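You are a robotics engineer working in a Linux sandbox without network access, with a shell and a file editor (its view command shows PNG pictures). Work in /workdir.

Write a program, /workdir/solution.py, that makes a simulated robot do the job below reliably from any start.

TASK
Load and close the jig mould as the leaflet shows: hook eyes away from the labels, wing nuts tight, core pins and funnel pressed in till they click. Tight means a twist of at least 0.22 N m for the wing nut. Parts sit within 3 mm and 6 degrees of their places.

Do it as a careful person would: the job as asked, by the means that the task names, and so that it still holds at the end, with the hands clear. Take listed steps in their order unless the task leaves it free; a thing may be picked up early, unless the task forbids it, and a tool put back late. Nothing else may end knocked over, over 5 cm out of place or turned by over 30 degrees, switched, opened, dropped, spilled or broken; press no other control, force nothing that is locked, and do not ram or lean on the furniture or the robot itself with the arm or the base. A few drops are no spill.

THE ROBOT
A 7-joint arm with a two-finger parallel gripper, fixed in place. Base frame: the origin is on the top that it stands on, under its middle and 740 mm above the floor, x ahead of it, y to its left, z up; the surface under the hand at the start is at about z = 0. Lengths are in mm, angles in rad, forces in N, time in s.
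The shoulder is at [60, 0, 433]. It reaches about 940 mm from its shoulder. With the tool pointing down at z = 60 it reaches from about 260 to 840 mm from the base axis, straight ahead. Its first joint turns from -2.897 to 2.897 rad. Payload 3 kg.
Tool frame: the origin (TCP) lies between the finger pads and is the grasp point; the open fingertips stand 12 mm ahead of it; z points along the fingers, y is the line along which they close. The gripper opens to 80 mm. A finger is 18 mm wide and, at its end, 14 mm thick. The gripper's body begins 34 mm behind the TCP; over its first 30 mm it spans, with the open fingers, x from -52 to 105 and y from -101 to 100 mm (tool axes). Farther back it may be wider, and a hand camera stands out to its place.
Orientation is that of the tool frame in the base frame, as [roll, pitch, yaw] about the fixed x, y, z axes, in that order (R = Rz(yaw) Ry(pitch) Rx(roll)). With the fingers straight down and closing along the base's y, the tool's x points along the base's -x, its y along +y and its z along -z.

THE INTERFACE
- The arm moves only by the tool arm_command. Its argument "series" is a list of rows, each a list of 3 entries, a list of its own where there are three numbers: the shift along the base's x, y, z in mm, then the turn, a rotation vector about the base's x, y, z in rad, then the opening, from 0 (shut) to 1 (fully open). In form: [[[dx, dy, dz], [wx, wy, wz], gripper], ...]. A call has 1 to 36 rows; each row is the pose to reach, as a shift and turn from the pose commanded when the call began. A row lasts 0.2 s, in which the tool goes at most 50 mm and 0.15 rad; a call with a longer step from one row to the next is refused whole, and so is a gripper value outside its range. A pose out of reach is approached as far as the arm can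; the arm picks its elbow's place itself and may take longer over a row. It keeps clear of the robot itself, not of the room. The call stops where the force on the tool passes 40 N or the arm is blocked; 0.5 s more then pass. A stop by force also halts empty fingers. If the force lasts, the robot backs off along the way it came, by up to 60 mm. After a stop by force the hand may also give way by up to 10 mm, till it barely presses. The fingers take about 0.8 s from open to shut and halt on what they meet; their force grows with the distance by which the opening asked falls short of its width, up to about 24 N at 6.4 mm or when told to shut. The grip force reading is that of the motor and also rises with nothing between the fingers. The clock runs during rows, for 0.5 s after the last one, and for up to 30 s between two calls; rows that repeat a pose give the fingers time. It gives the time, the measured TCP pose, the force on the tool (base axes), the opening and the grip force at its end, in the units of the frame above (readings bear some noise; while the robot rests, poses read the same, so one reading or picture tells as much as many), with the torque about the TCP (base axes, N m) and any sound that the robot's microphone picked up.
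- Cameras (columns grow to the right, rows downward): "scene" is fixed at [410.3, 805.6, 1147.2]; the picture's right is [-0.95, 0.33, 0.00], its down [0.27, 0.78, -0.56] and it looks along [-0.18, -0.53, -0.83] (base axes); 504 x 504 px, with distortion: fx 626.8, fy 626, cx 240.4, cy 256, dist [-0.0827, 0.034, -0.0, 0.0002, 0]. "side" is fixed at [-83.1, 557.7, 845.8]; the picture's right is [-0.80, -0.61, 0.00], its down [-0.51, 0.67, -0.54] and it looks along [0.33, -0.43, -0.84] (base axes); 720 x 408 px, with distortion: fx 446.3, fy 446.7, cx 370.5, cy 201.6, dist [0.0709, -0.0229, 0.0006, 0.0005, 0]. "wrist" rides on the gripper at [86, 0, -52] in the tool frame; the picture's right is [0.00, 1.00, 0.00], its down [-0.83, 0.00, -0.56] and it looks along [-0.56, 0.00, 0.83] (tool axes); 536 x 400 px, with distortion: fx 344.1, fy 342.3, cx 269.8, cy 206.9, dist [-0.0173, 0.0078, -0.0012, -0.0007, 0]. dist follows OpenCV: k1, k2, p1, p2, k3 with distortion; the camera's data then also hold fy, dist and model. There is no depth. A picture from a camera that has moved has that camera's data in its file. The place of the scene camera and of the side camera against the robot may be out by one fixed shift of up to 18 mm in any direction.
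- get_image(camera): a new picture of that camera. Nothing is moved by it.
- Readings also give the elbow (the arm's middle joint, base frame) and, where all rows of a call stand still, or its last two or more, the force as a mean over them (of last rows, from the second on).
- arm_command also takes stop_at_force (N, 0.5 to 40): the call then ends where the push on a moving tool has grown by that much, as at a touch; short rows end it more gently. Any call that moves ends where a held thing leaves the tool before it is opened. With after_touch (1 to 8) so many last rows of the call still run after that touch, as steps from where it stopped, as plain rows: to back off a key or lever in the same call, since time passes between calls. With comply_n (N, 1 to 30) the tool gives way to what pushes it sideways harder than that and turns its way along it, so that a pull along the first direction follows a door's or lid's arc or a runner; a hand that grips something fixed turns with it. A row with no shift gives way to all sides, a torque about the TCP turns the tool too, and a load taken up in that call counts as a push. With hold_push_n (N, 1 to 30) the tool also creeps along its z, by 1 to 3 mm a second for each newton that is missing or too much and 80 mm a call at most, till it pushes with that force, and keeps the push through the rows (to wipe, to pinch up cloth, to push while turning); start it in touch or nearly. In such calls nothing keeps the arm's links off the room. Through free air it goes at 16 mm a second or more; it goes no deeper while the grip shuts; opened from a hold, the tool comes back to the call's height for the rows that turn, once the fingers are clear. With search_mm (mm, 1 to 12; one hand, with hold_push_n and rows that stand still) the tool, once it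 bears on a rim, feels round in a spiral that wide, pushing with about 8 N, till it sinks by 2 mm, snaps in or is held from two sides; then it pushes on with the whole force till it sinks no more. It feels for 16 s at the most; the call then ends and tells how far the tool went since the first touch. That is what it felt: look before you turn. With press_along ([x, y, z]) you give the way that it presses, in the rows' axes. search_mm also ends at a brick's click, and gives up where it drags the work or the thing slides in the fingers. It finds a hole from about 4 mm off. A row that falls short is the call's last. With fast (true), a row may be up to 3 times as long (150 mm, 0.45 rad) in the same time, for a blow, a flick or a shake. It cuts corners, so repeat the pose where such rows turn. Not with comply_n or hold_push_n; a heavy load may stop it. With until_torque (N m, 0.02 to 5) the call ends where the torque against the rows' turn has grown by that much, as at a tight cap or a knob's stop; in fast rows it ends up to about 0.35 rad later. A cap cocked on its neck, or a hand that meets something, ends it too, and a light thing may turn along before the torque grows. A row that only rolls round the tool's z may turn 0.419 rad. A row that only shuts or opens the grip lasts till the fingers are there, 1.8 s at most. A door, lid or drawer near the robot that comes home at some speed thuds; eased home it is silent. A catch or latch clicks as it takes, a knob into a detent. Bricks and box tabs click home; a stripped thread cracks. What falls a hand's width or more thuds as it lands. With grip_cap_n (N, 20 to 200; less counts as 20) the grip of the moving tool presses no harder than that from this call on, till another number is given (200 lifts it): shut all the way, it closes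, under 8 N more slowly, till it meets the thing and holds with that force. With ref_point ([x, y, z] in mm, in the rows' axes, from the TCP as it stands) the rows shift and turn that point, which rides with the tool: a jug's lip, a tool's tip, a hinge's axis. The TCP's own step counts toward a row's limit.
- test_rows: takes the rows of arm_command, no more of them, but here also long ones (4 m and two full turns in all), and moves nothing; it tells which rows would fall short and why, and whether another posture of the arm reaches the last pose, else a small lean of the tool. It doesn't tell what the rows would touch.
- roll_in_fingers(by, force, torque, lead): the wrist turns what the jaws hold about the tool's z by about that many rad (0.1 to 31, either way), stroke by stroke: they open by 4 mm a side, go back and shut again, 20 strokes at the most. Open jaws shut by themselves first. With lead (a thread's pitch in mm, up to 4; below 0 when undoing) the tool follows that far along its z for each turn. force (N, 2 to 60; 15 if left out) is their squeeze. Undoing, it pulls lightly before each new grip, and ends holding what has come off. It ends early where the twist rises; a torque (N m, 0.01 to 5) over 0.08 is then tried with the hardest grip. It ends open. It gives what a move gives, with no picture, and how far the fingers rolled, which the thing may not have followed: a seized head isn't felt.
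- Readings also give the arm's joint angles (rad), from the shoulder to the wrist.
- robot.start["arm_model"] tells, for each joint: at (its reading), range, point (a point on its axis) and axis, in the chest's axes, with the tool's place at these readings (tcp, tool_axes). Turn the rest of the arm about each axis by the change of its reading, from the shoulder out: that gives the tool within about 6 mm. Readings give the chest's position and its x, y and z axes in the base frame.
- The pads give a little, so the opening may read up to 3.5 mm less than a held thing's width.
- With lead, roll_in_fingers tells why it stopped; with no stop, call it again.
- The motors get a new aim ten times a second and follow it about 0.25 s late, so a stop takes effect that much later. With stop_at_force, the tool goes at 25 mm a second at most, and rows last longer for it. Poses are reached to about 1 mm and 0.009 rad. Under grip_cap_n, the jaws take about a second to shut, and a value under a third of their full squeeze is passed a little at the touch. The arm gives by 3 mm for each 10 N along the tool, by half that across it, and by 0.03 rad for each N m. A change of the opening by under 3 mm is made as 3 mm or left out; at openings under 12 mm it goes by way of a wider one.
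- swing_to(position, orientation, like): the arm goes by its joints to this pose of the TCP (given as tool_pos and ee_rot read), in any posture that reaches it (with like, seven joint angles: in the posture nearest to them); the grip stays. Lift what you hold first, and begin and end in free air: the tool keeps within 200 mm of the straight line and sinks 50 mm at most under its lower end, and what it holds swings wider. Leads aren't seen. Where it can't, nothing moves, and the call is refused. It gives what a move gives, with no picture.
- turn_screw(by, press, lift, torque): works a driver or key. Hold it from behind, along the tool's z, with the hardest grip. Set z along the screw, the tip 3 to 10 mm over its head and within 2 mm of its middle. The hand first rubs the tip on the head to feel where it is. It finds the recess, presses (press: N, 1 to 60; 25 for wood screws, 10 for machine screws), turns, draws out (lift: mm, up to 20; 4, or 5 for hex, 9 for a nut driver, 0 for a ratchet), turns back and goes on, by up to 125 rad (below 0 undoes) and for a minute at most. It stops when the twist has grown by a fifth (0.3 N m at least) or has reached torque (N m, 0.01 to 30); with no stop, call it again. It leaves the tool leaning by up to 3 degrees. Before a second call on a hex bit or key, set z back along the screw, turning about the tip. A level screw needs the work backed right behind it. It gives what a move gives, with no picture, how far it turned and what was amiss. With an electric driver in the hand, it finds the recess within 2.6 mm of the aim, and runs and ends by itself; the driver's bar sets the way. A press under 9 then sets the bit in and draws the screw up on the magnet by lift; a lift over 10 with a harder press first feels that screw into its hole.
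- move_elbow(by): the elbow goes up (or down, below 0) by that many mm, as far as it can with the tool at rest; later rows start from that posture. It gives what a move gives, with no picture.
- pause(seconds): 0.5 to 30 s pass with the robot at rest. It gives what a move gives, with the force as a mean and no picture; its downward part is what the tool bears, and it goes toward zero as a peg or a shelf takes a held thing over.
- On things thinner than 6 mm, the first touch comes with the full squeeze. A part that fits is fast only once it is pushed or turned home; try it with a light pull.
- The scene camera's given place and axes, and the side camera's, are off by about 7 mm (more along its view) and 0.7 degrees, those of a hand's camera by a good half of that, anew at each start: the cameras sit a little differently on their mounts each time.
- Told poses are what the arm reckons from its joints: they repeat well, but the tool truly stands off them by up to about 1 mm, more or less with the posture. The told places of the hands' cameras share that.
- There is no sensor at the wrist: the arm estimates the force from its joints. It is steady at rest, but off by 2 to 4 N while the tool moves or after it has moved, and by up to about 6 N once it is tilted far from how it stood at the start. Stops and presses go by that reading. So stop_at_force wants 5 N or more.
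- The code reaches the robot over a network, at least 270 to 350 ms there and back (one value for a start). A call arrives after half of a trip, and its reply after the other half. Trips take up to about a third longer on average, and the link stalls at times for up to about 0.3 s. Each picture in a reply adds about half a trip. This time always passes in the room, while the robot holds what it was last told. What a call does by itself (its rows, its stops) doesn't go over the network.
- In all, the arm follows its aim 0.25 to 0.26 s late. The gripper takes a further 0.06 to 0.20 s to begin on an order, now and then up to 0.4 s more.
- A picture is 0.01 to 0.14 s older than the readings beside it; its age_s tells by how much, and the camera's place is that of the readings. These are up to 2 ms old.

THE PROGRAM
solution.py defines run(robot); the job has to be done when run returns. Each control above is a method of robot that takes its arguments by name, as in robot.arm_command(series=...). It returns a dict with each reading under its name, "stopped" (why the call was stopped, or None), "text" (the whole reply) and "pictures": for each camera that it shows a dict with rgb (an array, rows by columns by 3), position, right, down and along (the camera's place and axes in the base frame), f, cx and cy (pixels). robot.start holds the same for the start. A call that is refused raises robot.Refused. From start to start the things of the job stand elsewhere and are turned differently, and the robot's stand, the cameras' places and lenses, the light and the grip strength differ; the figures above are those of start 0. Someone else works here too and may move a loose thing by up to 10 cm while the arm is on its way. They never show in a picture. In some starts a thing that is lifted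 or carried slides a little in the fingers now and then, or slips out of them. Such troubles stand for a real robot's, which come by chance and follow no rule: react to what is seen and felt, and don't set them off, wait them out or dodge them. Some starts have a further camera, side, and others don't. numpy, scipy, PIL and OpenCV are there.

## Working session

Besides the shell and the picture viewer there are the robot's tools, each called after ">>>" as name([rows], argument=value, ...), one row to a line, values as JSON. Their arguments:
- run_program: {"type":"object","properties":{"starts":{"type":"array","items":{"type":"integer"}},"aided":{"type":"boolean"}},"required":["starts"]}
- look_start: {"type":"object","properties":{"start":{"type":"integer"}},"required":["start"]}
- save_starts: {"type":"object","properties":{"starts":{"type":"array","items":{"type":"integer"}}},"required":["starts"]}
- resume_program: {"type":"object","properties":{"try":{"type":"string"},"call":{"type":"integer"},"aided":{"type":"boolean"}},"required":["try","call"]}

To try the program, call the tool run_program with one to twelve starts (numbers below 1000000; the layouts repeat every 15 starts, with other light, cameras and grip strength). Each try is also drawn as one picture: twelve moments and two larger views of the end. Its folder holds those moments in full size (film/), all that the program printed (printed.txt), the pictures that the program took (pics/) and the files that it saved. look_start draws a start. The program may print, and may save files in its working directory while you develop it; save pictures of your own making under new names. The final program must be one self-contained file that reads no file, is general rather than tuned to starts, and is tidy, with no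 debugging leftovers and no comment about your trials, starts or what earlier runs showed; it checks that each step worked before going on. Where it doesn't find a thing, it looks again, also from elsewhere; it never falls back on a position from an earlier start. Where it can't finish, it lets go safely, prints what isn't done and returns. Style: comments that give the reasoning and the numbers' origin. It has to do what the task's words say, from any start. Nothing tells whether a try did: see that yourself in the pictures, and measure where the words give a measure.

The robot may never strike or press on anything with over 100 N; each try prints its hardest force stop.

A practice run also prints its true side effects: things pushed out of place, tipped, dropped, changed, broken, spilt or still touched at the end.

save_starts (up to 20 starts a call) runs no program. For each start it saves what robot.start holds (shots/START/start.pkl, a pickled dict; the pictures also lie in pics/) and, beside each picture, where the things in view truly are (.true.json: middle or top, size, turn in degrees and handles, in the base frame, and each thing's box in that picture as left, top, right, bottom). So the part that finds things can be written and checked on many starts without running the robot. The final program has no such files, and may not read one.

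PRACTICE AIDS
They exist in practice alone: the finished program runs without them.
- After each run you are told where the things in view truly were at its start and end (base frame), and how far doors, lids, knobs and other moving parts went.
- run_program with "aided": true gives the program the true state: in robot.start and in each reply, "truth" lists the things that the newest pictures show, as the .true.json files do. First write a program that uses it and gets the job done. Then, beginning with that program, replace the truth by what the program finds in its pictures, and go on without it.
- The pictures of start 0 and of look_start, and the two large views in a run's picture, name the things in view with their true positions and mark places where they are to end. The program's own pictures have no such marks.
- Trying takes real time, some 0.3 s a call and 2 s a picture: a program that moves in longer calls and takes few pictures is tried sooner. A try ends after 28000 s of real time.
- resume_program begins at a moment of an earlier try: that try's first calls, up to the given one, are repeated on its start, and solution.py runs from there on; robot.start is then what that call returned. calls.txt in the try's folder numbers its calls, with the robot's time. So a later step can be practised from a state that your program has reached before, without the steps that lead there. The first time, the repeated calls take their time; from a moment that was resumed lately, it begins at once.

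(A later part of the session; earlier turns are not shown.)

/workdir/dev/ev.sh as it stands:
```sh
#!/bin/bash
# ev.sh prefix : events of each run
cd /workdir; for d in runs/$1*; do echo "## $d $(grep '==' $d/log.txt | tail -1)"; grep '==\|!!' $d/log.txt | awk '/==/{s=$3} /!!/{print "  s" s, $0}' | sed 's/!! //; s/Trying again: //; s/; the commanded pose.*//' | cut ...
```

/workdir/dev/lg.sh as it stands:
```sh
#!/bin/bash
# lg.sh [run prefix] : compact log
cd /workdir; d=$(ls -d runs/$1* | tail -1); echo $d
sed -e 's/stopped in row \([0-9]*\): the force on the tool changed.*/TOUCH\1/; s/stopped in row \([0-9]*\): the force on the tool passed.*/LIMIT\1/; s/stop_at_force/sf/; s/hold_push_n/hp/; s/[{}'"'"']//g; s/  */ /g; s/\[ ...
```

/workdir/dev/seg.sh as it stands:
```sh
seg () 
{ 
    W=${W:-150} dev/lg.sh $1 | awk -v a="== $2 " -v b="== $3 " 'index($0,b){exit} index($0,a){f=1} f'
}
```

```bash
cd /workdir; head -c 29000 src/g_job.py
```

```text
# ----------------------------------------------------------------------------------------------
# The job
# ----------------------------------------------------------------------------------------------

# Heights of the parts' origins once they are seated.
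INSERT_Z, HOOK_Z, DOWEL_Z, COVER_Z, TOP_Z, NUT_Z, FUNNEL_Z = 18, 33.6, 14, 36.2, 46.2, 54.2, 67.5
PITCH = 1.25  # of the M8 studs
TRIES = 8  # for each step
PARTS = {"cover": 1, **{tint + " insert": 1 for tint in INSERT_TINTS},
         "funnel": 1, "core pin": 4, "wing nut": 2, "washer": 2, "hook": 4, "dowel": 2}
# How far a part is still above its seat when it begins to enter its hole, or goes onto its stud.
ENTRY = {INSERT: 8, HOOK: 3.5, DOWEL: 12, COVER: 17, WASHER: 17, NUT: 11, PIN: 9, FUNNEL: 12}


class Job:
    def __init__(self, robot):
        self.arm = Arm(robot)
        self.bench = Bench(robot, self.arm)
        self.hands = Hands(self.arm, self.bench)
        self.tints = None
        self.ways = {INSERT: (self.put_insert, self.settle_insert), HOOK: (self.put_hook, self.confirm),
                     DOWEL: (self.put_dowel, self.settle_dowel), COVER: (self.put_cover, self.settle_cover),
                     WASHER: (self.put_washer, self.confirm), NUT: (self.put_nut, None),
                     PIN: (self.put_snap, self.settle_snap), FUNNEL: (self.put_snap, self.settle_snap)}

    def survey(self):
        self.arm.grip(80)
        self.bench.survey({name: count - len(self.bench.seated(name)) for name, count in PARTS.items()})

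    def read_labels(self):
        """The inserts' tints in the order of the pockets: each goes to the label of its hue."""
        bench = self.bench
        grey = np.array(TINTS["grey"][:2])
        hues = np.zeros((len(POCKETS), 2))
        for view in bench.views:
            for k, x in enumerate(POCKETS):
                colour = view.colour(apply(bench.mould.place, dots(x + np.arange(-15, 16, 3), LABEL_Y + np.array([-3.5, 3.5]), 26)))
                hues[k] += 0 if colour is None else chroma(colour) - bench.wood - grey
        return max(itertools.permutations(INSERT_TINTS),
                   key=lambda order: np.sum(unit(hues) * unit([TINTS[tint][:2] - grey for tint in order])))

    def persist(self, method, *arguments):
        """Do a step. Where it goes wrong: put the load down, look round if something has moved, and begin it again."""
        trouble = None
        for _ in range(TRIES):
            try:
                if trouble:
                    print(f"Trying again: {trouble}.")
                    self.empty_hand()
                if isinstance(trouble, Lost):
                    self.survey()
                return method(*arguments)
            except (Trouble, self.arm.robot.Refused) as error:
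                trouble = error
        raise Trouble(trouble)

    def empty_hand(self):
        arm, bench = self.arm, self.bench
        if bench.held:
            arm.grip(0)
            if self.hands.holds():
                self.hands.put_back()
            else:
                bench.lose(bench.held)
        arm.ease()
        if arm.width > arm.opening + 0.3:
            arm.grip(arm.width + 6)
        arm.rise(CARRY)

    def choose(self, name, seat):
        """A part for the seat and a grip on it, with the hand above it; no grip if it has fallen into the seat."""
        bench, hands = self.bench, self.hands
        for _ in range(7):
            parts = bench.loose(name)
            if not parts:
                raise Lost(f"no {name} is in sight")
            parts = [part for part in parts if part.fallen][:1] or parts  # it may lie in the way
            first = parts[0]
            if first.astray:
                bench.find_again(first)
                if self.lies_in(first, seat):
                    return first, None
            plan = hands.come_over(hands.plans(parts, seat))
            if plan:
                return plan
            if first.shape is HOOK and not first.fallen:
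                hands.make_room(bench.loose("rack")[0], parts, seat)
            elif first.shape is INSERT and not first.fallen or not hands.rearrange(first, seat):
                if first.shape not in TOUCHES or first.shape.foot(first.place) > 2 or first.place[2, 2] < 0.95:
                    break
                hands.make_room(first, [first], seat)
        if first.fallen:
            bench.refute(first)
        raise NoWay(f"no way to the {name}")

    def lies_in(self, thing, seat):
        """Whether a part that was let fall has found its way in, so that a push will do. That is tried twice."""
        off = inverse(self.bench.mould.place @ seat) @ thing.place
        thing.trials += 1
        return (thing.shape is not NUT and thing.trials < 3 and np.hypot(*off[:2, 3]) < 2.8 and off[2, 2] > 0.98
                and off[2, 3] < ENTRY[thing.shape] - 1.5 and (thing.shape in ANY_TURN or abs(yaw_of(off)) < 0.09))

    def install(self, name, seat):
        """Fetch a part, put it in, and settle and check it there."""
        thing, grip = self.choose(name, seat)
        put_in, settle_in = self.ways[thing.shape]
        if grip:
            self.hands.pick(thing, grip)
            self.arm.clicked, thing.trials = False, 0
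        try:
            if grip:
                put_in(thing, seat)
            else:
                self.bench.seat(thing, seat)
                self.bench.travel_over(thing)
            if settle_in:
                settle_in(thing)
        except Trouble:
            if thing.seat is not None:
                self.bench.lose(thing)
            raise
        self.hands.mishaps.clear()

    def sink(self, thing, seat):
        """Lower the load till it bears. If that is on the rim, feel for the way in."""
        arm, hands = self.arm, self.hands
        arm.lower(arm.height - hands.above(seat) - 3, 1.3)
        if hands.above(seat) > ENTRY[thing.shape] - 1.5:
            arm.press(14, 5, search_mm=3)

    def push_home(self, thing, spot, opening, force):
        """Press on a spot of a seated part with the fingertips, unless it stands on the rim. Gives how far it is proud."""
        arm, entry = self.arm, ENTRY[thing.shape]
        top = apply(thing.place, spot)
        arm.rise(top[2] + 12 + entry + 4)
        arm.grip(opening)
        over = self.hands.stand_over(top + (0, 0, 12 + entry + 4), entry + 4)
        arm.go(at_height(over, arm.height), over, step=15)
        arm.lower(top[2] + 12 - 3, step=1.3)
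        if arm.height - 12 - top[2] < entry - 1.5:
            arm.press(force, 8)
        proud = arm.height - 12 - top[2]
        arm.ease()
        arm.rise(arm.height + 25, step=12)
        return proud

    def inspect(self, thing):
        """Look at a part in the mould. Gives its pose in its seat's frame, or None if it is not there."""
        arm, bench = self.arm, self.bench
        arm.rise(thing.place[2, 3] + thing.shape.top + 45)
        arm.grip(70)
        view = bench.look(without=thing)
        bench.measure_mould(view)
        twist = 0.2 * bool(KINDS[thing.name].period)
        fits = [view.locate(thing.shape, thing.place, reach, twist, [2, 2, 0.5, 0.01, 0.01, twist / 4]) for reach in (1, 5)]
        # A wire fits nearly as well one width aside, so a place further off has to fit better.
        place, support = max(fits, key=lambda fit: fit[1] - 0.025 * distance(fit[0], thing.place))
        return inverse(thing.place) @ place if support > 0.4 else None

    def confirm(self, thing):
        """The seats leave a part 2 mm of play at most; the camera's error adds about 1 mm."""
        off = self.inspect(thing)
        if off is None or np.linalg.norm(off[:3, 3]) > 3.1 or abs(yaw_of(off)) > 0.1:
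            raise Trouble(f"the {thing.name} does not lie in its place")
        return off

    def put_insert(self, thing, seat):
        arm, bench = self.arm, self.bench
        self.hands.bring(seat, 13)
        self.sink(thing, seat)
        if self.hands.above(seat) > 6.5:
            raise Trouble("the insert does not go into its pocket")
        arm.press(12, 4)
        self.hands.check_hold(bench.look())
        along = thing.place[:3, 1]
        if abs(along[2]) > 0.04:  # one end has met the rim and tipped it between the pads: draw that end off
            arm.press(8, 0, between(arm.place, [shifted(arm.place, *-2.5 * np.sign(along[2]) * along[:2])], 1))
        self.hands.let_go(seat, 3.2)  # no wider: the next insert is only 16 mm away

    def settle_insert(self, thing):
        """It sits so tightly that it may stick askew, so both its ends are pressed."""
        for allowed in (0.8, 1.5):
            if max(self.push_home(thing, (0, y, 18), 12, 28) for y in (24, -24)) < allowed:
                break
        else:
            raise Trouble("the insert does not go down")
        thing.seat = thing.seat @ pose(*self.confirm(thing)[:2, 3])

    def put_hook(self, thing, seat):
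        # The fingertips land on the insert's rim, and the hook drops the last 4 mm into its recess.
        self.hands.bring(seat, 9)
        self.arm.lower(self.arm.height - 9)
        self.hands.let_go(seat, 11)

    def put_dowel(self, thing, seat):
        seat = self.hands.bring(seat, 16)
        self.sink(thing, seat)
        self.arm.press(20, 8)
        if self.hands.above(seat) > 9:
            raise Trouble("the dowel does not go into its hole")
        self.hands.let_go(seat, 9)

    def settle_dowel(self, thing):
        if abs(self.push_home(thing, (0, 0, 40), 0, 30)) > 1.5:
            raise Trouble("the dowel does not go down")

    def put_cover(self, thing, seat):
        self.hands.bring(seat, 31)
        self.arm.lower(self.arm.height - 34, force=7)
        self.arm.press(8, 8, comply_n=2)
        if self.hands.above(seat) > 15:
            raise Trouble("the cover does not go over the dowels")
        self.hands.let_go(seat, 16)

    def settle_cover(self, thing):
        if self.push_home(thing, (0, BOSS_Y, 31), 8, 20) > 1.8:
            raise Trouble("the cover does not go down")
        self.confirm(thing)

    def put_washer(self, thing, seat):
        seat = self.hands.bring(seat, 21)
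        self.sink(thing, seat)
        if self.hands.above(seat) > 14:
            raise Trouble("the washer does not go onto its stud")
        self.hands.let_go(seat, 12)

    def put_nut(self, thing, seat):
        arm = self.arm
        seat = self.hands.bring(seat, 13)
        self.sink(thing, seat)
        arm.press(10, 4)
        low, _ = self.wrist_range()
        self.twist(max(low, -1.0), 0.1)
        # A nut on its thread cannot be lifted.
        if not arm.lower(arm.height + 7, force=7) or not self.hands.holds():
            raise Trouble("the wing nut does not take the thread")
        self.bench.seat(thing, inverse(self.bench.mould.place) @ arm.place @ self.bench.in_hand)
        self.bench.held = None
        arm.grip(50)

    def put_snap(self, thing, seat):
        arm, hands, entry = self.arm, self.hands, ENTRY[thing.shape]
        seat = hands.bring(seat, entry + 4)
        arm.lower(arm.height - entry - 7)
        arm.press(20, 5, search_mm=4)
        arm.press(18, 4)
        if hands.above(seat) > (3 if arm.clicked else entry - 1.5):
            raise Trouble(f"the {thing.name} does not go into its hole")
        hands.let_go(seat, 12)

    def settle_snap(self, thing):
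        """If it has not clicked in the fingers, or was let fall into its hole, the fingertips press it on."""
        for force in (28, 30):
            if not self.arm.clicked or thing.trials:
                proud = self.push_home(thing, (0, 0, thing.shape.top), 12 if thing.shape is FUNNEL else 0, force)
                if self.arm.clicked and abs(proud) < 3:
                    return
        if not self.arm.clicked or thing.trials:
            raise Trouble(f"the {thing.name} did not click home")

    # --- screwing the wing nuts down

    def wrist_range(self):
        """How far the hand can turn on the spot, clockwise (below 0) and the other way."""
        arm, ends = self.arm, []
        obstacles = self.bench.obstacles()[len(STAND):]  # the robot itself is its controller's care
        for way in (-1, 1):
            angle = 0.0
            while abs(angle) < PI and gap(moved(spun(arm.place, angle + 0.1 * way), HAND), obstacles) > 8 \
                    and arm.chain.follow(arm.joints, [spun(arm.place, (angle + 0.1 * way) * k / 4) for k in (1, 2, 3, 4)])[1][0] < 0.8:
                angle += 0.1 * way
            good, bad = 0.0, angle + 0.1 * way
            while abs(bad - good) > 0.11:
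                if arm.reaches([spun(arm.place, angle / 2), spun(arm.place, angle + 0.06 * way)]):
                    good = angle
                else:
                    bad = angle
                angle = (good + bad) / 2
            ends.append(good)
        return ends

    def twist(self, angle, step, **options):
        count = int(np.ceil(abs(angle) / step)) or 1
        return self.arm.command([spun(self.arm.place, angle * k / count) for k in range(1, count + 1)], **options)

    def seat_nut(self, nut, z, yaw):
        mould = self.bench.mould.place
        nut.seat = pose(ENDS[int(nut.seat[0, 3] > 0)], STUD_Y, z - mould[2, 3], yaw - yaw_of(mould))
        nut.place = mould @ nut.seat

    def measure_nut(self, nut):
        """With the open hand round it: the nut's height over its washer; its pose is updated."""
        bench = self.bench
        view = bench.look(without=nut)
        bench.measure_mould(view)
        down = bench.mould.place @ pose(ENDS[int(nut.seat[0, 3] > 0)], STUD_Y, NUT_Z)
        guesses = []
        for yaw in np.arange(0, PI, 0.1):
            places = np.array([down @ pose(0, 0, z, yaw) for z in np.arange(-1.5, 10, 0.7)])
            edges = view.visible_edges(NUT, places[6])
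            scores = view.agreement(edges, places, 1.5) * len(edges)
            guesses.append((scores.max(), places[scores.argmax()]))
        guesses = sorted(guesses, key=lambda guess: -guess[0])[:6]
        fits = [view.fit(NUT, guess, [0.3, 0.3, 2, 0, 0, 0.1]) for _, guess in guesses]
        place, support = max(fits, key=lambda fit: (fit[1] - 0.2) * len(view.visible_edges(NUT, fit[0])))
        if support > 0.3:  # otherwise it is where the last stroke has left it
            self.seat_nut(nut, place[2, 3], yaw_of(place))
        return nut.seat[2, 3] - NUT_Z

    def go_to_nut(self, nut):
        """Stand round the nut with open fingers, at a height that holds its hub all the way down."""
        arm, bench = self.arm, self.bench
        if np.hypot(*(arm.place - nut.place)[:2, 3]) > 5:
            arm.rise(CARRY)
            arm.grip(50)
            for _, _, there in self.hands.seat_options(NUT, pose(*nut.seat[:2, 3], NUT_Z), hand(0, 0, 16, 0)):
                with contextlib.suppress(NoWay):
                    bench.travel(at_height(there, CARRY), [there])
                    break
            else:
                raise NoWay("no way to the wing nut")
            bench.measure_mould(bench.look())
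        over = hand(*nut.place[:2, 3], arm.height, yaw_of(arm.place))
        arm.trim(over)
        if arm.lower(bench.mould.place[2, 3] + NUT_Z + 16, step=4, force=7):
            raise Trouble("the fingers touched something by the wing nut")

    def take_nut(self, nut, low, high, every):
        """Turn the open hand back, square to the wings, and shut it. Gives how far it can then turn on.

        The pads hold the hub `every` half turn and the wings' tips in between.
        """
        arm = self.arm
        now = (low + high) / 2 + wrapped(yaw_of(arm.place) - (low + high) / 2)
        start = min(high, high + 0.3 - (high + 0.3 - yaw_of(nut.place)) % every)  # 0.3 rad off they still square it
        self.twist(start - now, 0.4)
        arm.trim(hand(*nut.place[:2, 3], self.bench.mould.place[2, 3] + NUT_Z + 16, yaw_of(arm.place)))
        if arm.grip(0) < 8:
            raise Trouble("the wing nut is not on its stud")
        return start - low

    def leave_nut(self, nut, first_yaw):
        """Open the hand after a stroke. Gives the twist that it bore: the reading's error stays while the arm rests."""
        arm = self.arm
        turned = (first_yaw - yaw_of(arm.place) + 0.3) % (2 * PI) - 0.3
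        self.seat_nut(nut, nut.place[2, 3] - turned * PITCH / (2 * PI), yaw_of(arm.place) + PI / 2 * (arm.width > 26))
        twist = arm.reading["torque"][2]
        arm.grip(50)
        return twist - arm.reading["torque"][2]

    def screw(self, end, tight):
        """Screw the nut on that stud down, till it is tight or only till it is 1.2 mm over its washer."""
        nut = min(self.bench.seated("wing nut"), key=lambda nut: abs(nut.seat[0, 3] - end))
        self.go_to_nut(nut)
        low, high = yaw_of(self.arm.place) + np.array(self.wrist_range())
        if high - low < 1.7:
            raise Trouble("no room to turn the wing nut")
        resisted = False
        for _ in range(20):
            over = self.measure_nut(nut)
            due = (over - (0.2 if tight else 1.2)) * 2 * PI / PITCH
            if due < 1.5 or (resisted and over < 2):
                break
            resisted = self.run_down(nut, due, low, high)
        else:
            raise Trouble("the wing nut does not go down")
        if tight:
            self.tighten(nut, low, high)

    def run_down(self, nut, due, low, high):
        """Turn the nut by that angle in up to four strokes. Tells whether it began to resist."""
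        for _ in range(4):
            angle, first_yaw = min(self.take_nut(nut, low, high, PI / 2), due, 5), yaw_of(self.arm.place)
            resisted = self.twist(-angle, 0.3, until_torque=0.45)
            self.leave_nut(nut, first_yaw)
            due -= angle
            if due < 0.6 or resisted:
                break
        return resisted

    def tighten(self, nut, low, high):
        """Turn till the twist rises, then on in small steps: a stop takes the load off, so it is read between them.

        The twist is read to about 0.08 N m, so 0.45 leaves a wide margin over the 0.22 that are asked.
        At over 1 N m the whole mould would turn on the table.
        """
        arm = self.arm
        for _ in range(12):
            room = self.take_nut(nut, low, high, PI if high - low > 4 else PI / 2)
            first_yaw, slack = yaw_of(arm.place), arm.reading["torque"][2]
            if self.twist(-min(room - 0.3, 3.5), 0.1, until_torque=0.4):
                while arm.reading["torque"][2] - slack < 0.7 and (first_yaw - yaw_of(arm.place) + 0.3) % (2 * PI) < room + 0.25:
                    if self.twist(-0.08, 0.08) or "out of reach" in arm.reading["text"]:
                        break
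            borne = self.leave_nut(nut, first_yaw)
            if self.measure_nut(nut) < 1.5 and borne > 0.45:
                return
        raise Trouble("the wing nut does not get tight")

    # --- the steps

    def find_parts(self):
        self.survey()
        self.tints = self.read_labels()

    def load_insert(self, pocket):
        self.install(self.tints[pocket] + " insert", pose(POCKETS[pocket], 0, INSERT_Z))

    def load_hook(self, pocket):
        insert = self.bench.seated(self.tints[pocket] + " insert")[0]
        self.install("hook", insert.seat @ pose(-0.3, -3, HOOK_Z - INSERT_Z))

    def check_hook(self, pocket):
        """A part that fell may have knocked a hook out, and the cover will hide that."""
        bench = self.bench
        hooks = [hook for hook in bench.seated("hook") if abs(hook.seat[0, 3] - POCKETS[pocket]) < 10]
        if hooks and any(thing.fallen for thing in bench.seated("hook") + bench.seated("dowel")):
            bench.travel_over(hooks[0])
            try:
                self.confirm(hooks[0])
            except Trouble:
                bench.lose(hooks.pop())
        if not hooks:
            self.load_hook(pocket)

    def put_rack_back(self):
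        for rack in self.bench.loose("rack"):
            for _ in range(3):
                if distance(rack.place, rack.home) > 20:
                    self.hands.slide(rack, (rack.home - rack.place)[:2, 3])
            if distance(rack.place, rack.home) > 40:
                raise Trouble("the rack does not go back to its place")

    def draw_mould_out(self):
        """The hand can turn right round a stud only from about 230 mm off the arm's axis. The cover has left room behind."""
        bench, mould = self.bench, self.bench.mould
        others = np.vstack([bench.obstacles(mould, *bench.seated()), bench.strangers])
        least, place = min(4, gap(moved(mould.place, BASE.boxes), others) - 0.5), mould.place
        while min(to_polar(place @ pose(x, STUD_Y))[0] for x in ENDS) < 233 and distance(place, mould.place) < 100:
            if gap(moved(place @ pose(y=5), BASE.boxes), others) < least:
                break
            place = place @ pose(y=5)
        self.hands.draw_mould(place[:2, 3], 7)

    def put_mould_back(self):
        self.hands.draw_mould(self.bench.mould.home[:2, 3], 30)

    def steps(self):
        """The job in the leaflet's order, as (name, method, arguments)."""
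        install = self.install
        return [("finding the parts", self.find_parts),
                *[(f"insert {k + 1}", self.load_insert, k) for k in range(4)],
                *[(f"hook {k + 1}", self.load_hook, k) for k in range(4)],
                ("putting the hooks' rack back", self.put_rack_back),
                *[(f"dowel {k + 1}", install, "dowel", pose(x, DOWEL_Y, DOWEL_Z)) for k, x in enumerate(ENDS)],
                *[(f"checking hook {k + 1}", self.check_hook, k) for k in range(4)],
                ("the cover", install, "cover", pose(z=COVER_Z)),
                ("drawing the mould out", self.draw_mould_out),
                *[(f"washer {k + 1}", install, "washer", pose(x, STUD_Y, TOP_Z)) for k, x in enumerate(ENDS)],
                ("wing nut 1", install, "wing nut", pose(ENDS[0], STUD_Y, NUT_Z)),
                # The studs stand outside the inserts that carry the cover, so one tight nut alone would tip it.
                ("running wing nut 1 down", self.screw, ENDS[0], False),
                ("wing nut 2", install, "wing nut", pose(ENDS[1], STUD_Y, NUT_Z)),
                ("tightening wing nut 2", self.screw, ENDS[1], True),
                ("tightening wing nut 1", self.screw, ENDS[0], True),
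                ("checking wing nut 2", self.screw, ENDS[1], True),
                ("putting the mould back", self.put_mould_back),
                *[(f"core pin {k + 1}", install, "core pin", pose(x + PIN_X, PIN_Y, TOP_Z)) for k, x in enumerate(POCKETS)],
                ("the funnel", install, "funnel", pose(0, BOSS_Y, FUNNEL_Z)),
                ("clearing the hand", self.bench.climb)]

    def give_up(self):
        """Leave nothing in the hand: if the load cannot go back, it is set down where it is."""
        arm = self.arm
        try:
            self.empty_hand()
            self.bench.climb()
        except (Trouble, arm.robot.Refused):
            if self.hands.holds():
                arm.lower(12)
                arm.grip(arm.width + 10)
                arm.command(between(arm.place, [shifted(arm.place, z=50)], 15))


def run(robot):
    job, undone = Job(robot), []
    steps = job.steps()
    for number, (name, method, *arguments) in enumerate(steps):
        try:
            job.persist(method, *arguments)
        except Trouble as trouble:
            print(f"Gave up on {name}: {trouble}.")
            if method in (job.put_rack_back, job.draw_mould_out, job.put_mould_back):  # the rest may go without these
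                undone.append(name)
                continue
            undone += [step[0] for step in steps[number:]]
            job.give_up()
            break
    print(f"Not done: {', '.join(undone)}." if undone else "The mould is loaded and closed.")
```

```bash
cd /workdir; cat dev/dbg.py; tail -5 solution.py; ls runs | tail -8; cat dev/vz.py dev/off.py
```

```text
# ---- development only
import pickle as _pk, time as _tm, functools as _ft, traceback as _tb
np.set_printoptions(precision=2, suppress=True, linewidth=200)
_LOG = open('log.txt', 'w'); _S = dict(n=0, calls=0, truth=[], job=None, t0=_tm.process_time(), w0=_tm.time())
def L(*a): print(f"[{_S['calls']}]", *a, file=_LOG, flush=True)
def P6(T): return np.r_[T[:3, 3], np.degrees(Rotation.from_matrix(T[:3, :3]).as_euler('xyz'))].round(1)
_TN = {'mould base': 'mould base', 'cover': 'mould cover', 'hook': 'heavy jig hook', 'dowel': 'dowel pin', 'washer': 'thick washer', 'wing nut': 'wing nut'}
_H = {'mould base': 31.5, 'cover': 15.8, 'hook': 1.1, 'dowel': 20, 'washer': 4, 'wing nut': 10.5}
def vs(thing):
    c = apply(thing.place, [0, 0, _H.get(thing.name, 9)])
    T = [t for t in _S['truth'] if t['name'] == _TN.get(thing.name, 'cavity insert' if 'insert' in thing.name else '')]
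    if not T: return ''
    t = min(T, key=lambda t: np.linalg.norm(c - t['centre']))
    return f"err {(c - t['centre']).round(1)} {np.degrees(wrapped(yaw_of(thing.place) - np.radians(t['yaw']))) if thing.name in KINDS and KINDS[thing.name].period else 0:.1f}"
class _Robot:
    def __init__(s, r): s.r = r; s.start = r.start; s.Refused = r.Refused
    def __getattr__(s, name):
        f = getattr(s.r, name)
        def call(**k):
            _S['calls'] += 1; r = f(**k)
            if r.get('truth'): _S['truth'] = r['truth']
            if name == 'arm_command':
                o = {a: b for a, b in k.items() if a not in ('series', 'press_along')}
                x = [w for w in ('heard', 'left the tool', 'out of reach') if w in r['text']]
                if o.keys() - {'until_torque'} or x or r['stopped'] or np.hypot(*r['force'][:2]) > 10:
                    L('   cmd', o, 'z', round(r['tool_pos'][2] + _S['job'].arm.error[2], 1), 'F', r['force'], 'T', r['torque'][2], 'w', r['width'], (r['stopped'] or '')[:60], *[r['text'][r['text'].index(w):][:30].split('\n')[0] for w in x])
                if 'left the tool' in r['text'] and _S['job'].bench.held: L('!! DROP', _S['job'].bench.held.name, 'at', r['tool_pos'], 't', r['time_s'], r['text'][r['text'].find('heard'):][:60] if 'heard' in r['text'] else '')
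            if name == 'swing_to': L('   swing', r['joint angles'])
            if name == 'test_rows' and 'short' in r['text'] and TESTS: L('   test', len(k['series']), r['text'][:330].replace('\n', ' '))
            return r
        return call
def _wrap(cls, name, after=None, before=None):
    f = getattr(cls, name)
    @_ft.wraps(f)
    def g(self, *a, **k):
        if before: before(self, *a, **k)
        r = f(self, *a, **k)
        if after: after(self, r, *a, **k)
        return r
    setattr(cls, name, g)
def _look(b, v, without=None):
    _S['n'] += 1
    c = dict(v.picture, tool=v.tool, width=v.opening, mount=b.mount, wood=b.wood, truth=_S['truth'], call=_S['calls'], in_hand=b.in_hand,
             things=[(t.name, t.place, t.seat, t is b.held, t is without) for t in b.things])
    _pk.dump(c, open(f"v{_S['n']:03d}.pkl", 'wb'))
_wrap(Bench, 'look', _look)
def _survey(b, r, wanted):
    L('survey', len(b.views), 'views; mount', P6(inverse(TOLD_MOUNT) @ b.mount), 'strangers', len(b.strangers), 'cpu', round(_tm.process_time() - _S['t0']))
    L('   ', '; '.join(f"{t.name} {t.place[0,3]:.0f},{t.place[1,3]:.0f},{np.degrees(yaw_of(t.place)):.0f}" for t in b.things if t.seat is None))
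_wrap(Bench, 'survey', _survey)
_wrap(Bench, 'measure', lambda b, r, t, *a: L(f" v{_S['n']} measure", t.name, r, vs(t)))
_wrap(Bench, 'fit_mould', lambda b, r, v: L(f" v{_S['n']} mould", round(r, 2), b.mould.place[:3, 3], round(np.degrees(yaw_of(b.mould.place)), 2)))
_wrap(Bench, 'measure_held', lambda b, r, v: L(f" v{_S['n']} held", round(r, 2), P6(b.in_hand @ _S['job'].hands.grip.place), vs(b.held)))
_wrap(Hands, 'pick', lambda h, r, t, g: L(' picked', t.name, P6(g.place), 'w', h.arm.width, 'q', h.arm.joints))
_wrap(Hands, 'let_go', None, lambda h, s, m: L(' let go at', round(h.above(s), 1)))
_wrap(Job, 'push_home', lambda j, r, *a: L(' pushed', round(r, 1), j.arm.clicked))
_wrap(Job, 'inspect', lambda j, r, t: L(f" v{_S['n']} inspect", None if r is None else P6(r), vs(t)))
_wrap(Job, 'measure_nut', lambda j, r, t: L(f" v{_S['n']} nut gap", round(r, 2), round(np.degrees(yaw_of(t.place))), vs(t)))
_wrap(Job, 'leave_nut', lambda j, r, t, a: L(f" stroke {(a - yaw_of(j.arm.place) + .3) % (2 * PI) - .3:.1f} borne {r:.2f} w {_S['w']}"), lambda j, *a: _S.update(w=j.arm.width))
_wrap(Hands, 'draw_mould', None, lambda h, g, n: L(' draw to', g))
_wrap(Hands, 'put_back', None, lambda h: L(' put back'))
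_wrap(Job, 'wrist_range', lambda j, r: L(' range', np.array(r)))
_wrap(Bench, 'follow', lambda b, r, t, *a: L(f" v{_S['n']} follow", t.name, P6(t.place), vs(t)))
_wrap(Hands, 'slide', lambda h, r, t, s, *a: L(' slid', t.name, np.array(s), r), lambda h, t, s, *a: L(' slide', t.name, P6(t.place), np.array(s)))
_SH = {k: v for k, v in globals().items() if isinstance(v, Shape)}
class _P(_pk.Pickler):
    def persistent_id(s, o):
        if isinstance(o, Shape): return next(k for k, v in _SH.items() if v is o)
        if isinstance(o, _Robot): return 'robot'
        if isinstance(o, View): return 'view'
        if isinstance(o, (Job, Arm, Bench, Hands)): return type(o).__name__
        if isinstance(o, (Thing, Chain, Grip)):
            if id(o) in s.seen: return ('ref', id(o))
            s.seen[id(o)] = o; return ('obj', id(o), type(o).__name__, o.__dict__)
def _save(job, k):
    with open(f'state_{k:02d}.pk', 'wb') as f:
        p = _P(f); p.seen = {}
        p.dump(dict(step=k, call=_S['calls'], n=_S['n'], parts=[{a: b for a, b in o.__dict__.items() if a != 'reading'} for o in (job, job.arm, job.bench, job.hands)]))
def _load(job, robot):
    import io, base64, zlib
    seen = {}
    class U(_pk.Unpickler):
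        def persistent_load(s, i):
            if isinstance(i, str): return {**_SH, 'robot': robot, 'view': None, 'Job': job, 'Arm': job.arm, 'Bench': job.bench, 'Hands': job.hands}[i]
            if i[0] == 'obj':
                seen[i[1]] = o = object.__new__(globals()[i[2]]); o.__dict__.update(i[3])
            return seen[i[1]]
    d = U(io.BytesIO(zlib.decompress(base64.b64decode(STATE)))).load()
    for o, p in zip((job, job.arm, job.bench, job.hands), d['parts']): o.__dict__.update(p)
    job.bench.views = []; _S.update(calls=d['call'], n=d['n']); return d['step']
_wrap(Bench, 'find_again', lambda b, r, t: L(f" v{_S['n']} refound", t.name, P6(t.place), vs(t), 'cpu', round(_tm.process_time() - _S['t0'])), lambda b, t: L(f" v{_S['n']} seek", t.name, t.middle))
_wrap(Hands, 'set_aside', None, lambda h, roll, w: L(' set aside', roll))
_wrap(Hands, 'set_down', None, lambda h, p: L(' set down', P6(p)))
_wrap(Hands, 'close_on', lambda h, r, t, g, *a: L(' closed', t.name, 'w', h.arm.width, 'of', g.width))
_steps = Job.steps
def _logged(job):
    first = _load(job, job.arm.robot) if STATE else 0
    S = [(k, s) for k, s in enumerate(_steps(job))][first:STOP]
    _S['todo'] = [(k, s[0]) for k, s in S if k not in SKIP]
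    return [s for k, s in S if k not in SKIP]
Job.steps = _logged
_persist = Job.persist
def _go_on(job, *a):
    k, name = _S['todo'].pop(0); _save(job, k); _S['k'] = k
    L('==', k, name, 't', job.arm.reading['time_s'], 'cpu', round(_tm.process_time() - _S['t0']), 'wall', round(_tm.time() - _S['w0']), _tm.strftime('%H:%M') if k < 1 else '')
    if not GO_ON: return _persist(job, *a)
    try: _persist(job, *a)
    except Exception as e:
        L('!! FAILED', repr(e), _tb.format_exc()[-500:] if not isinstance(e, Trouble) else '')
        try: job.empty_hand()
        except Exception as e: L('!! FAILED to empty', repr(e)); job.bench.held = None
Job.persist = _go_on
_chain = Chain.__init__
Chain.__init__ = lambda c, start: None if STATE else _chain(c, start)
_wrap(Job, '__init__', lambda j, r, *a: _S.update(job=j))
_run, _print = run, print
def print(*a, **k):
    if 'file' in k: _print(*a, **k)
    elif _S['job'] and _S['calls'] and isinstance(_S['job'].arm.robot, _Robot): L('!!', *a)
    else: _print(*a, **k)
def run(robot):
    try: _run(_Robot(robot))
    except Exception: print(_tb.format_exc()[-1200:])
    L('== end t', _S['job'].arm.reading['time_s'], 'cpu', round(_tm.process_time() - _S['t0']), 'wall', round(_tm.time() - _S['w0']))
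STOP, STATE, SKIP, TESTS, GO_ON = None, None, (), False, False
# drops put in on purpose, to practise the recovery (development only)
INJECT = 0
import random as _rd
_bring = Hands.bring
def _dropping(h, seat, hover):
    arm, bench = h.arm, h.bench
    if 'rng' not in _S:
        _S['rng'] = _rd.Random(int(arm.robot.start['pictures']['wrist']['f'] * 1000))
        _S['drops'] = set(INJECT if isinstance(INJECT, tuple) else [_S['rng'].choice(g) for g in INJECT] if INJECT else ())
    rng = _S['rng']
    if _S['k'] not in _S['drops']: return _bring(h, seat, hover)
    _S['drops'].remove(_S['k'])
    there = h.seat_options(bench.held.shape, seat, inverse(bench.in_hand))[0][2]
    a, b = to_polar(arm.place), to_polar(raised(there)); b[3] = a[3] + wrapped(b[3] - a[3])
    f = rng.choice(WHERE); p = a + (b - a) * f
    if bench.held.shape is not COVER and rng.random() < .5: p[5] = rng.choice([.8, -.35]); p[2] += 10
    if f > .99: p[0] += rng.uniform(-10, 30); p[1] += rng.uniform(-.12, .12)
    with contextlib.suppress(NoWay): bench.travel(from_polar(p))
    d = rng.choice([5, 15, 30]) * unit(np.array([rng.uniform(-1, 1), rng.uniform(-1, 1)]) * .2 + unit((there - from_polar(a))[:2, 3]))
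    with contextlib.suppress(Trouble): arm.go(shifted(arm.place, *-2 * d))
    rows = [[[*(d * k).tolist(), 0.], [0, 0, 0], 0. if k < 2 else min(1., (arm.width + 14) / 80)] for k in range(1, 5)]
    arm.reading = arm.robot.arm_command(series=rows); arm.opening = arm.width
    L('!! INJECTED', bench.held.name, 'f', f, arm.place[:2, 3].round(), 'lean', round(p[5], 2))
    raise Trouble('injected')
Hands.bring = _dropping
WHERE = (0, .3, .6, .85, 1., 1.)
    raise Trouble('injected')
Hands.bring = _dropping
WHERE = (0, .3, .6, .85, 1., 1.)
TRIES = 5
INJECT = [(5, 6, 7, 8), (10, 11), (18, 19, 16), (20, 22), (27, 28, 29, 30), (31, 27, 7)]
047_start112
047_start114
048_start122
048_start124
048_start125
048_start126
048_start127
048_start128
import os,sys,pickle,glob,time; sys.path.insert(0,'/workdir')
import solution as S
from solution import *
np.set_printoptions(precision=2,suppress=True,linewidth=180)
NOM=np.eye(4); NOM[:3,:3]=np.array([[0,1,0],[-.827,0,-.5622],[-.5622,0,.827]]).T; NOM[:3,3]=[86.2,0,-51.9]
def told(c):
    T=np.eye(4); u,_,v=np.linalg.svd(np.array([c['right'],c['down'],c['along']]).T); T[:3,:3]=u@v; T[:3,3]=c['position']; return T
def read(c):
    T=pose(*c['tool_pos']); T[:3,:3]=Rotation.from_euler('xyz',c['ee_rot']).as_matrix(); return T
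_W={}
def woodof(d,v):
    if d not in _W:
        F=sorted(glob.glob(d+'/t?.pkl')) or sorted(glob.glob('/workdir/runs/005_start0/[wni]*.pkl'))
        _W[d]=np.median(np.concatenate([chroma(np.log(pickle.load(open(f,'rb'))['rgb'][::4,::4]+14.)).reshape(-1,2) for f in F]),0)
    return _W[d]
def load(f,mount=None,src='cam'):
    c=pickle.load(open(f,'rb'))
    if 'pictures' in c: c=c['pictures']['wrist']
    v=View(c,told(c)@inverse(NOM) if src=='cam' else read(c),c.get('width',80),NOM if mount is None else mount,None); v.name=f; v.wood=woodof(os.path.dirname(f),v); return v
def truths(d):
    T={}
    for f in glob.glob(d+'/*.pkl'):
        for t in pickle.load(open(f,'rb')).get('truth') or []: T[(t['name'],tuple(t['centre'][:2]))]=t
    return list(T.values())
def tpose(t,z=None): return pose(*t['centre'][:2],t['foot_top_z'][0] if z is None else z,np.radians(t['yaw']))
def P6(T): return np.r_[T[:3,3],np.degrees(Rotation.from_matrix(T[:3,:3]).as_euler('xyz'))]
def draw(v,items,k=3,crop=True,pad=14,text=None):
    im=cv2.resize(v.picture['rgb'][:,:,::-1],None,fx=k,fy=k,interpolation=cv2.INTER_CUBIC); im=(255*(im/255.)**0.7).astype(np.uint8); U=[]
    for shape,place in items:
        e=v.visible_edges(shape,place,next((t for t in v.things if t.place is place),None)); uv=v.pixels(apply(place,e[:,:3])); U.append(uv)
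        for a,b in uv: cv2.circle(im,(int((a+.5)*k),int((b+.5)*k)),1,(0,255,0),-1)
    U=np.vstack(U) if U else []
    if crop and len(U):
        lo=np.clip(U.min(0)-pad,0,[535,399])*k; hi=np.clip(U.max(0)+pad,0,[535,399])*k; im=im[int(lo[1]):int(hi[1])+1,int(lo[0]):int(hi[0])+1].copy()
    if text: cv2.putText(im,text,(2,12),0,.42,(0,255,255))
    return im
def tile(ims,out='/workdir/view/m1.png',W=1900):
    rows=[];cur=[];w=0
    for im in ims:
        im=im[:,:W]
        if w+im.shape[1]>W: rows.append(cur);cur=[];w=0
        cur.append(im);w+=im.shape[1]
    rows.append(cur); o=[]
    for r in rows:
        h=max(i.shape[0] for i in r); x=np.hstack([np.pad(i,((0,h-i.shape[0]),(0,0),(0,0))) for i in r]); o.append(np.pad(x,((0,2),(0,W-x.shape[1]),(0,0))))
    cv2.imwrite(out,np.vstack(o))
DIRS=sorted(glob.glob('/workdir/runs/029*')+glob.glob('/workdir/runs/031*'))
SHAPES={'rack':RACK,'holder':HOLDER,**{k:v.shape for k,v in KINDS.items()}}
def ld(run,n):
    f=glob.glob(f'/workdir/runs/{run}*/v{n:03d}.pkl')[0]; c=pickle.load(open(f,'rb'))
    th=[]
    for name,place,seat,held,wo in c['things']:
        t=Thing(name,SHAPES[name],place); t.seat=seat; t.held=held; t.wo=wo; th.append(t)
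    v=View(c,c['tool'],c['width'],c['mount'],c['wood'],[t for t in th if not t.wo]); v.th=th; v.c=c
    v.held=next((t for t in th if t.held),None); v.wo=next((t for t in th if t.wo),None); return v
"""offline job from a saved state, with a robot that only follows the chain model"""
from vz import *
import zlib,base64
class R:
    class Refused(Exception): pass
    start=dict(width=80.)
    def test_rows(s,series): return dict(text='')
def job_of(run,step):
    f=glob.glob(f'/workdir/runs/{run}*/state_{step:02d}.pk')[0]
    S.STATE=base64.b64encode(zlib.compress(open(f,'rb').read())); r=R(); j=Job(r); S._load(j,r)
    T=hand(400,0,CARRY,0); ch=j.arm.chain
    st=pickle.load(open('/workdir/shots/0/start.pkl','rb')); p0=read(st)
    q,_=ch.follow(st['joint angles'],arc(to_polar(p0),to_polar(T)))
    j.arm.reading=dict(tool_pos=T[:3,3],ee_rot=Rotation.from_matrix(T[:3,:3]).as_euler('xyz'),width=80.,time_s=0,force=[0,0,0]); j.arm.reading['joint angles']=q[0]; j.arm.error=np.zeros(3)
    return j
def top(j,extra=(),k=.9,text=''):
    im=np.full((int(1150*k),int(900*k),3),255,np.uint8); px=lambda p:(int((p[0]+120)*k),int((420-p[1])*k))
    def bx(B,col):
        for m,a,b,c in B:
            P=np.array([px(m+i*a+l*b+n*c) for i in(-1,1) for l in(-1,1) for n in(-1,1)]); cv2.polylines(im,[cv2.convexHull(P)],True,col,1)
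    bx(STAND,(170,170,170)); bx(j.bench.strangers,(200,200,255))
    for t in j.bench.things: bx(moved(t.place,t.shape.boxes),(0,0,0))
    for B in extra: bx(B,(0,0,255))
    cv2.putText(im,text,(3,14),0,.5,0); return im
```

```bash
cd /workdir; dev/ev.sh 048
```

```text
## runs/048_start122 [532] == end t 981.0 cpu 250 wall 1004
  s6 [314] INJECTED hook f 0.3 [ 288. -159.] lean -0.0
  s6 [314] injected.
  s6 [328] no way to the hook.
  s6 [419] the fingers touched something on their way to the hook.
  s6 [474] the fingers touched something on their way to the hook.
  s6 [527] Gave up on hook 2: the fingers touched something on their way to the hook.
  s6 [532] Not done: hook 2, hook 3, hook 4, putting the hooks' rack back, dowel 1, dowel 2, checking hook 1, checking hook 2, che
## runs/048_start124 [722] == end t 1164.6 cpu 192 wall 1142
  s6 [362] INJECTED hook f 0.3 [301. -89.] lean 0.0
  s6 [362] injected.
  s11 [567] INJECTED dowel f 0.6 [318. -72.] lean -0.0
  s11 [567] injected.
  s11 [578] no way to the dowel.
  s11 [598] no way to the dowel.
  s11 [614] no way to the dowel.
  s11 [718] Gave up on dowel 2: no way to the dowel.
  s11 [722] Not done: dowel 2, checking hook 1, checking hook 2, checking hook 3, checking hook 4, the cover, drawing the mould ou
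## runs/048_start125 [856] == end t 1322.4 cpu 243 wall 1222
  s6 [281] INJECTED hook f 0.3 [ 276. -151.] lean 0.0
  s6 [281] injected.
  s10 [459] the arm stopped in row 2: the force on the tool passed its limit at 40 N (the readings are from after the stop).
  s10 [526] no way to the dowel.
  s10 [622] no way to the dowel.
  s10 [743] no way to the dowel.
  s10 [851] Gave up on dowel 1: no way to the dowel.
  s10 [856] Not done: dowel 1, dowel 2, checking hook 1, checking hook 2, checking hook 3, checking hook 4, the cover, drawing the
## runs/048_start126 [1441] == end t 2228.9 cpu 346 wall 2647
  s4 [245] the arm stopped in row 2: the force on the tool passed its limit at 40 N (the readings are from after the stop).
  s6 [324] INJECTED hook f 0.3 [ 207. -431.] lean 0.0
  s6 [324] injected.
  s11 [476] INJECTED dowel f 0.6 [ 311. -482.] lean 0.0
  s11 [476] injected.
  s18 [587] the washer is not where it was.
  s19 [656] the washer is not where it was.
  s19 [732] INJECTED washer f 0.3 [303. -90.] lean 0.8
  s19 [732] injected.
  s22 [871] the wing nut is not where it was.
  s22 [922] INJECTED wing nut f 0.6 [ 318. -292.] lean -0.0
  s22 [922] injected.
  s22 [940] the wing nut is not where it was.
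  s27 [1144] INJECTED core pin f 0.85 [ 292. -305.] lean -0.0
  s27 [1144] injected.
  s27 [1233] no way to the core pin.
  s27 [1297] no way to the core pin.
  s27 [1372] no way to the core pin.
  s27 [1436] Gave up on core pin 1: no way to the core pin.
  s27 [1441] Not done: core pin 1, core pin 2, core pin 3, core pin 4, the funnel, clearing the hand.
## runs/048_start127 [1129] == end t 1820.6 cpu 232 wall 2379
  s4 [240] the green insert is not where it was.
  s6 [398] INJECTED hook f 0.3 [ 227. -472.] lean 0.0
  s6 [398] injected.
  s6 [421] the fingers touched something on their way to the hook.
  s11 [577] INJECTED dowel f 0.6 [ 302. -488.] lean 0.0
  s11 [577] injected.
  s19 [730] INJECTED washer f 0.3 [ 288. -215.] lean 0.8
  s19 [730] injected.
  s22 [898] INJECTED wing nut f 0.6 [ 353. -315.] lean 0.0
  s22 [898] injected.
  s27 [1074] INJECTED core pin f 0.85 [ 283. -297.] lean -0.0
  s27 [1074] injected.
  s27 [1085] no way to the core pin.
  s27 [1101] the core pin is not where it was.
  s27 [1111] no way to the core pin.
  s27 [1121] Gave up on core pin 1: no way to the core pin.
  s27 [1129] Not done: core pin 1, core pin 2, core pin 3, core pin 4, the funnel, clearing the hand.
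## runs/048_start128 [610] == end t 964.6 cpu 148 wall 936
  s6 [297] INJECTED hook f 0.3 [290. -64.] lean 0.0
  s6 [297] injected.
  s6 [326] the fingers touched something on their way to the hook.
  s11 [537] INJECTED dowel f 0.6 [324. -69.] lean 0.0
  s11 [537] injected.
  s11 [549] no way to the dowel.
  s11 [569] no way to the dowel.
  s11 [586] no way to the dowel.
  s11 [606] Gave up on dowel 2: the dowel is not where it was.
  s11 [610] Not done: dowel 2, checking hook 1, checking hook 2, checking hook 3, checking hook 4, the cover, drawing the mould ou
```

```bash
cd /workdir; . dev/seg.sh; for s in 122 124 125 126 127 128; do echo "#### $s"; grep -n "passed its limit\|blocked" runs/048_start$s/log.txt | cut -c1-170; grep -i "force\|stop" runs/048_start$s/printed.txt | head -3; done; ls runs/048_start124 | grep -v "^v[0-9]\|state"; seg 048_start124 11 end | head -90
```

```text
#### 122
76:[215]    cmd {'hold_push_n': 28} z 48.8 F [3.5, -0.4, 0.7] T 0.08 w 11.5 stopped in row 3: the force on the tool passed its limit at 
#### 124
66:[183]    cmd {'hold_push_n': 28} z 49.1 F [-0.1, -0.4, 1.3] T 0.24 w 12.5 stopped in row 3: the force on the tool passed its limit at 
#### 125
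33:[95]    cmd {'hold_push_n': 28} z 48.6 F [0.7, -0.1, -1.8] T -0.13 w 12.2 stopped in row 3: the force on the tool passed its limit at 
103:[230]    cmd {'hold_push_n': 28} z 47.8 F [0.7, 0.0, 1.8] T -0.01 w 12.5 stopped in row 3: the force on the tool passed its limit at 
220:[459]    cmd {} z 66.5 F [-0.3, 0.0, -1.8] T -0.04 w 0.0 stopped in row 2: the force on the tool passed its limit at 
221:[459] !! Trying again: the arm stopped in row 2: the force on the tool passed its limit at 40 N (the readings are from after the stop).
#### 126
95:[245]    cmd {} z 48.8 F [0.4, -0.4, 1.0] T -0.03 w 12.1 stopped in row 2: the force on the tool passed its limit at 
96:[245] !! Trying again: the arm stopped in row 2: the force on the tool passed its limit at 40 N (the readings are from after the stop).
#### 127
196:[513]    cmd {'stop_at_force': 6} z 48.5 F [0.4, -0.5, 0.9] T -0.06 w 0.8 stopped in row 5: the force on the tool passed its limit at 
#### 128
95:[244]    cmd {'hold_push_n': 28} z 48.0 F [0.7, 1.3, -0.5] T -0.21 w 12.4 stopped in row 2: the force on the tool passed its limit at 
111:[275]    cmd {'stop_at_force': 6} z 48.4 F [0.6, 0.9, 0.1] T -0.12 w 0.6 stopped in row 5: the force on the tool passed its limit at 
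calls.txt
film
film.png
log.txt
pics
printed.txt
solution.py
[545] == 11 dowel 2 t 880.1 cpu 137 wall 923 
[552] v81 measure dowel True err [-1.1 -0. -0.] 0.0
[554] v82 measure dowel True err [-1.4 0. -0.] 0.0
[555] cmd sf: 7 z 51.8 F [0.8, 1.3, -0.4] T 0.1 w 29.9 
[556] cmd sf: 6 z 43.8 F [1.4, 1.4, 0.0] T 0.09 w 29.9 
[557] closed dowel w 11.0 of 11.2
[559] picked dowel [0. 0. 37. 180. 0. 180.] w 11.0 q [-1.07 0.45 0.41 2.57 -0.88 0.23 0.17]
[562] swing [-0.881, 0.323, 0.129, 2.827, -1.614, 0.044, -1.34]
[563] swing [-0.333, 0.347, -0.375, 2.829, -1.52, -0.124, -1.363]
[567] !! INJECTED dowel f 0.6 [318. -72.] lean -0.0
[567] !! Trying again: injected.
[568] v82 seek dowel [317.98 -72.28 98.]
[578] v85 refound dowel [372.6 -102.8 4.9 -48.7 60.7 34.5] err [-0.4 -0.9 -0.7] 0.0 cpu 144
[578] !! Trying again: no way to the dowel.
[578] v85 seek dowel [373.55 -83.93 11.31]
[582] swing [0.188, 0.377, -0.696, 2.695, -2.114, -0.288, -1.166]
[583] swing [0.009, 0.36, -0.45, 2.613, -2.48, -0.258, -0.745]
[589] swing [0.035, 0.36, -0.475, 2.625, -2.438, -0.25, -1.182]
[595] swing [0.059, 0.51, -0.447, 2.325, -2.578, -0.41, -1.721]
[598] v88 refound dowel [372.5 -103. 5.4 -34. 66.6 50.1] err [-0.3 -1.2 -0.] 0.0 cpu 149
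[598] !! Trying again: no way to the dowel.
[598] v88 seek dowel [373.69 -84.17 11.98]
[605] swing [0.037, 0.504, -0.41, 2.32, -2.634, -0.4, -2.456]
[611] swing [-0.019, 0.361, -0.384, 2.588, -2.608, -0.253, -3.335]
[614] v91 refound dowel [372.3 -102.7 4.1 -21.5 68.4 63.4] err [-0.5 -0.9 -1.1] 0.0 cpu 155
[614] !! Trying again: no way to the dowel.
[614] v91 seek dowel [373.46 -83.9 10.95]
[634] swing [0.19, 0.379, -0.696, 2.691, -2.129, -0.281, -0.763]
[635] swing [-0.033, 0.36, -0.389, 2.597, -2.58, -0.246, -0.243]
[642] swing [0.522, 0.436, -0.908, 2.742, -1.901, -0.36, 1.503]
[643] swing [0.267, 0.37, -0.623, 2.662, -2.255, -0.274, 1.864]
[650] swing [0.983, 0.459, -0.991, 2.791, -1.763, -0.387, 1.351]
[654] swing [0.684, 0.377, -0.663, 2.672, -2.192, -0.279, -0.955]
[655] swing [0.983, 0.482, -0.981, 2.758, -1.81, -0.408, -1.335]
[668] swing [0.215, 0.36, -0.4, 2.597, -2.571, -0.253, -3.147]
[682] swing [-0.372, 0.382, -0.618, 2.646, -2.269, -0.291, 1.253]
[696] swing [-1.58, 0.326, 0.663, 2.758, -1.028, 0.234, 1.562]
[697] swing [-1.058, 0.234, 0.246, 2.817, -0.543, 0.113, 1.21]
[718] v113 refound dowel [372.8 -104.4 5.9 -91.6 90. 0.] err [-1.8 -1.5 -6.1] 0.0 cpu 192
[718] !! Gave up on dowel 2: no way to the dowel.
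[722] !! Not done: dowel 2, checking hook 1, checking hook 2, checking hook 3, checking hook 4, the cover, drawing the mould out, washer 1, washer 2, 
```

```bash
cd /workdir; . dev/seg.sh; sed -n 58,72p runs/048_start124/log.txt | cut -c1-170; echo; sed -n 178,186p runs/048_start124/calls.txt | cut -c1-420; echo; sed -n 88,99p runs/048_start126/log.txt | cut -c1-170;  sed -n 242,247p runs/048_start126/calls.txt | cut -c1-420; cat runs/048_start124/printed.txt | head
```

```text
[166]    cmd {'stop_at_force': 6} z 46.7 F [0.1, 0.6, 1.7] T 0.11 w 31.3 stopped in row 9: the force on the tool changed by as much a
[167]    cmd {'hold_push_n': 12} z 45.8 F [0.3, -0.4, 9.7] T 0.15 w 31.3 
[168]  v33 held 0.87 [ 1.6 -0.1 -0.2 -0.3  0.  -0.1] err [-0.2 -1.1 -0.3] 0.3
[168]  let go at 4.6
[175]    cmd {'stop_at_force': 6} z 52.3 F [0.5, -1.8, 1.4] T 0.04 w 12.5 stopped in row 10: the force on the tool changed by as much 
[176]    cmd {'hold_push_n': 28} z 48.6 F [2.2, -5.3, 27.6] T 0.13 w 12.5 
[178]  pushed 0.5 False
[182]    cmd {'stop_at_force': 6} z 50.2 F [-0.7, -0.4, 1.4] T 0.18 w 12.5 stopped in row 10: the force on the tool changed by as much 
[183]    cmd {'hold_push_n': 28} z 49.1 F [-0.1, -0.4, 1.3] T 0.24 w 12.5 stopped in row 3: the force on the tool passed its limit at 
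[184]  pushed 1.0 False
[188]    cmd {'stop_at_force': 6} z 48.1 F [-0.5, 1.0, 1.1] T 0.08 w 12.5 stopped in row 11: the force on the tool changed by as much 
[189]    cmd {'hold_push_n': 28} z 47.9 F [0.1, -1.5, 27.1] T 0.14 w 12.2 
[191]  pushed -0.2 False
[195]    cmd {'stop_at_force': 6} z 48.2 F [0.1, -0.8, 2.5] T 0.05 w 12.5 stopped in row 12: the force on the tool changed by as much 
[196]    cmd {'hold_push_n': 28} z 48.0 F [2.3, -3.3, 27.8] T 0.1 w 12.2 

178 293.8 s arm_command
179 294.8 s arm_command
180 295.1 s test_rows
181 296.9 s arm_command
182 299.8 s arm_command
183 301.0 s arm_command
184 302.9 s arm_command
185 303.9 s arm_command
186 304.2 s test_rows

[230]  v40 mould 0.72 [ 244.28 -335.33    0.67] -90.32
[233]    cmd {'stop_at_force': 6} z 45.8 F [-0.4, -1.5, 0.8] T -0.07 w 71.5 stopped in row 9: the force on the tool changed by as much a
[234]    cmd {'hold_push_n': 12} z 44.1 F [0.3, 0.7, 10.4] T -0.06 w 71.5 
[235]  v41 held 0.91 [ 0.2  0.  -0.8  0.  -0.5  0. ] err [-1.1 -0.4  0.4] -0.4
[235]  let go at 2.8
[242]    cmd {'stop_at_force': 6} z 50.1 F [0.6, -1.5, 0.7] T 0.08 w 12.1 stopped in row 12: the force on the tool changed by as much 
[243]    cmd {'hold_push_n': 28} z 48.5 F [-1.8, 6.2, 27.6] T 0.15 w 11.7 
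[245]    cmd {} z 48.8 F [0.4, -0.4, 1.0] T -0.03 w 12.1 stopped in row 2: the force on the tool passed its limit at 
[245] !! Trying again: the arm stopped in row 2: the force on the tool passed its limit at 40 N (the readings are from after the stop).
[246]  v41 seek green insert [ 243.87 -407.33   27.67]
[256]  v44 refound green insert [ 244.6 -407.6   19.6    0.     0.   -89.8] err [-0.4 -0.6  0.6] 0.2 cpu 73
[262]    cmd {'stop_at_force': 6} z 49.4 F [0.1, -0.5, 0.4] T 0.1 w 11.7 stopped in row 12: the force on the tool changed by as much 
242 382.7 s arm_command
243 385.1 s arm_command
244 386.8 s arm_command
245 387.8 s arm_command
246 389.4 s arm_command
247 391.0 s arm_command
solution.py:2487: UserWarning: Gimbal lock detected. Setting third angle to zero since it is not possible to uniquely determine all angles.
  if after: after(self, r, *a, **k)
```

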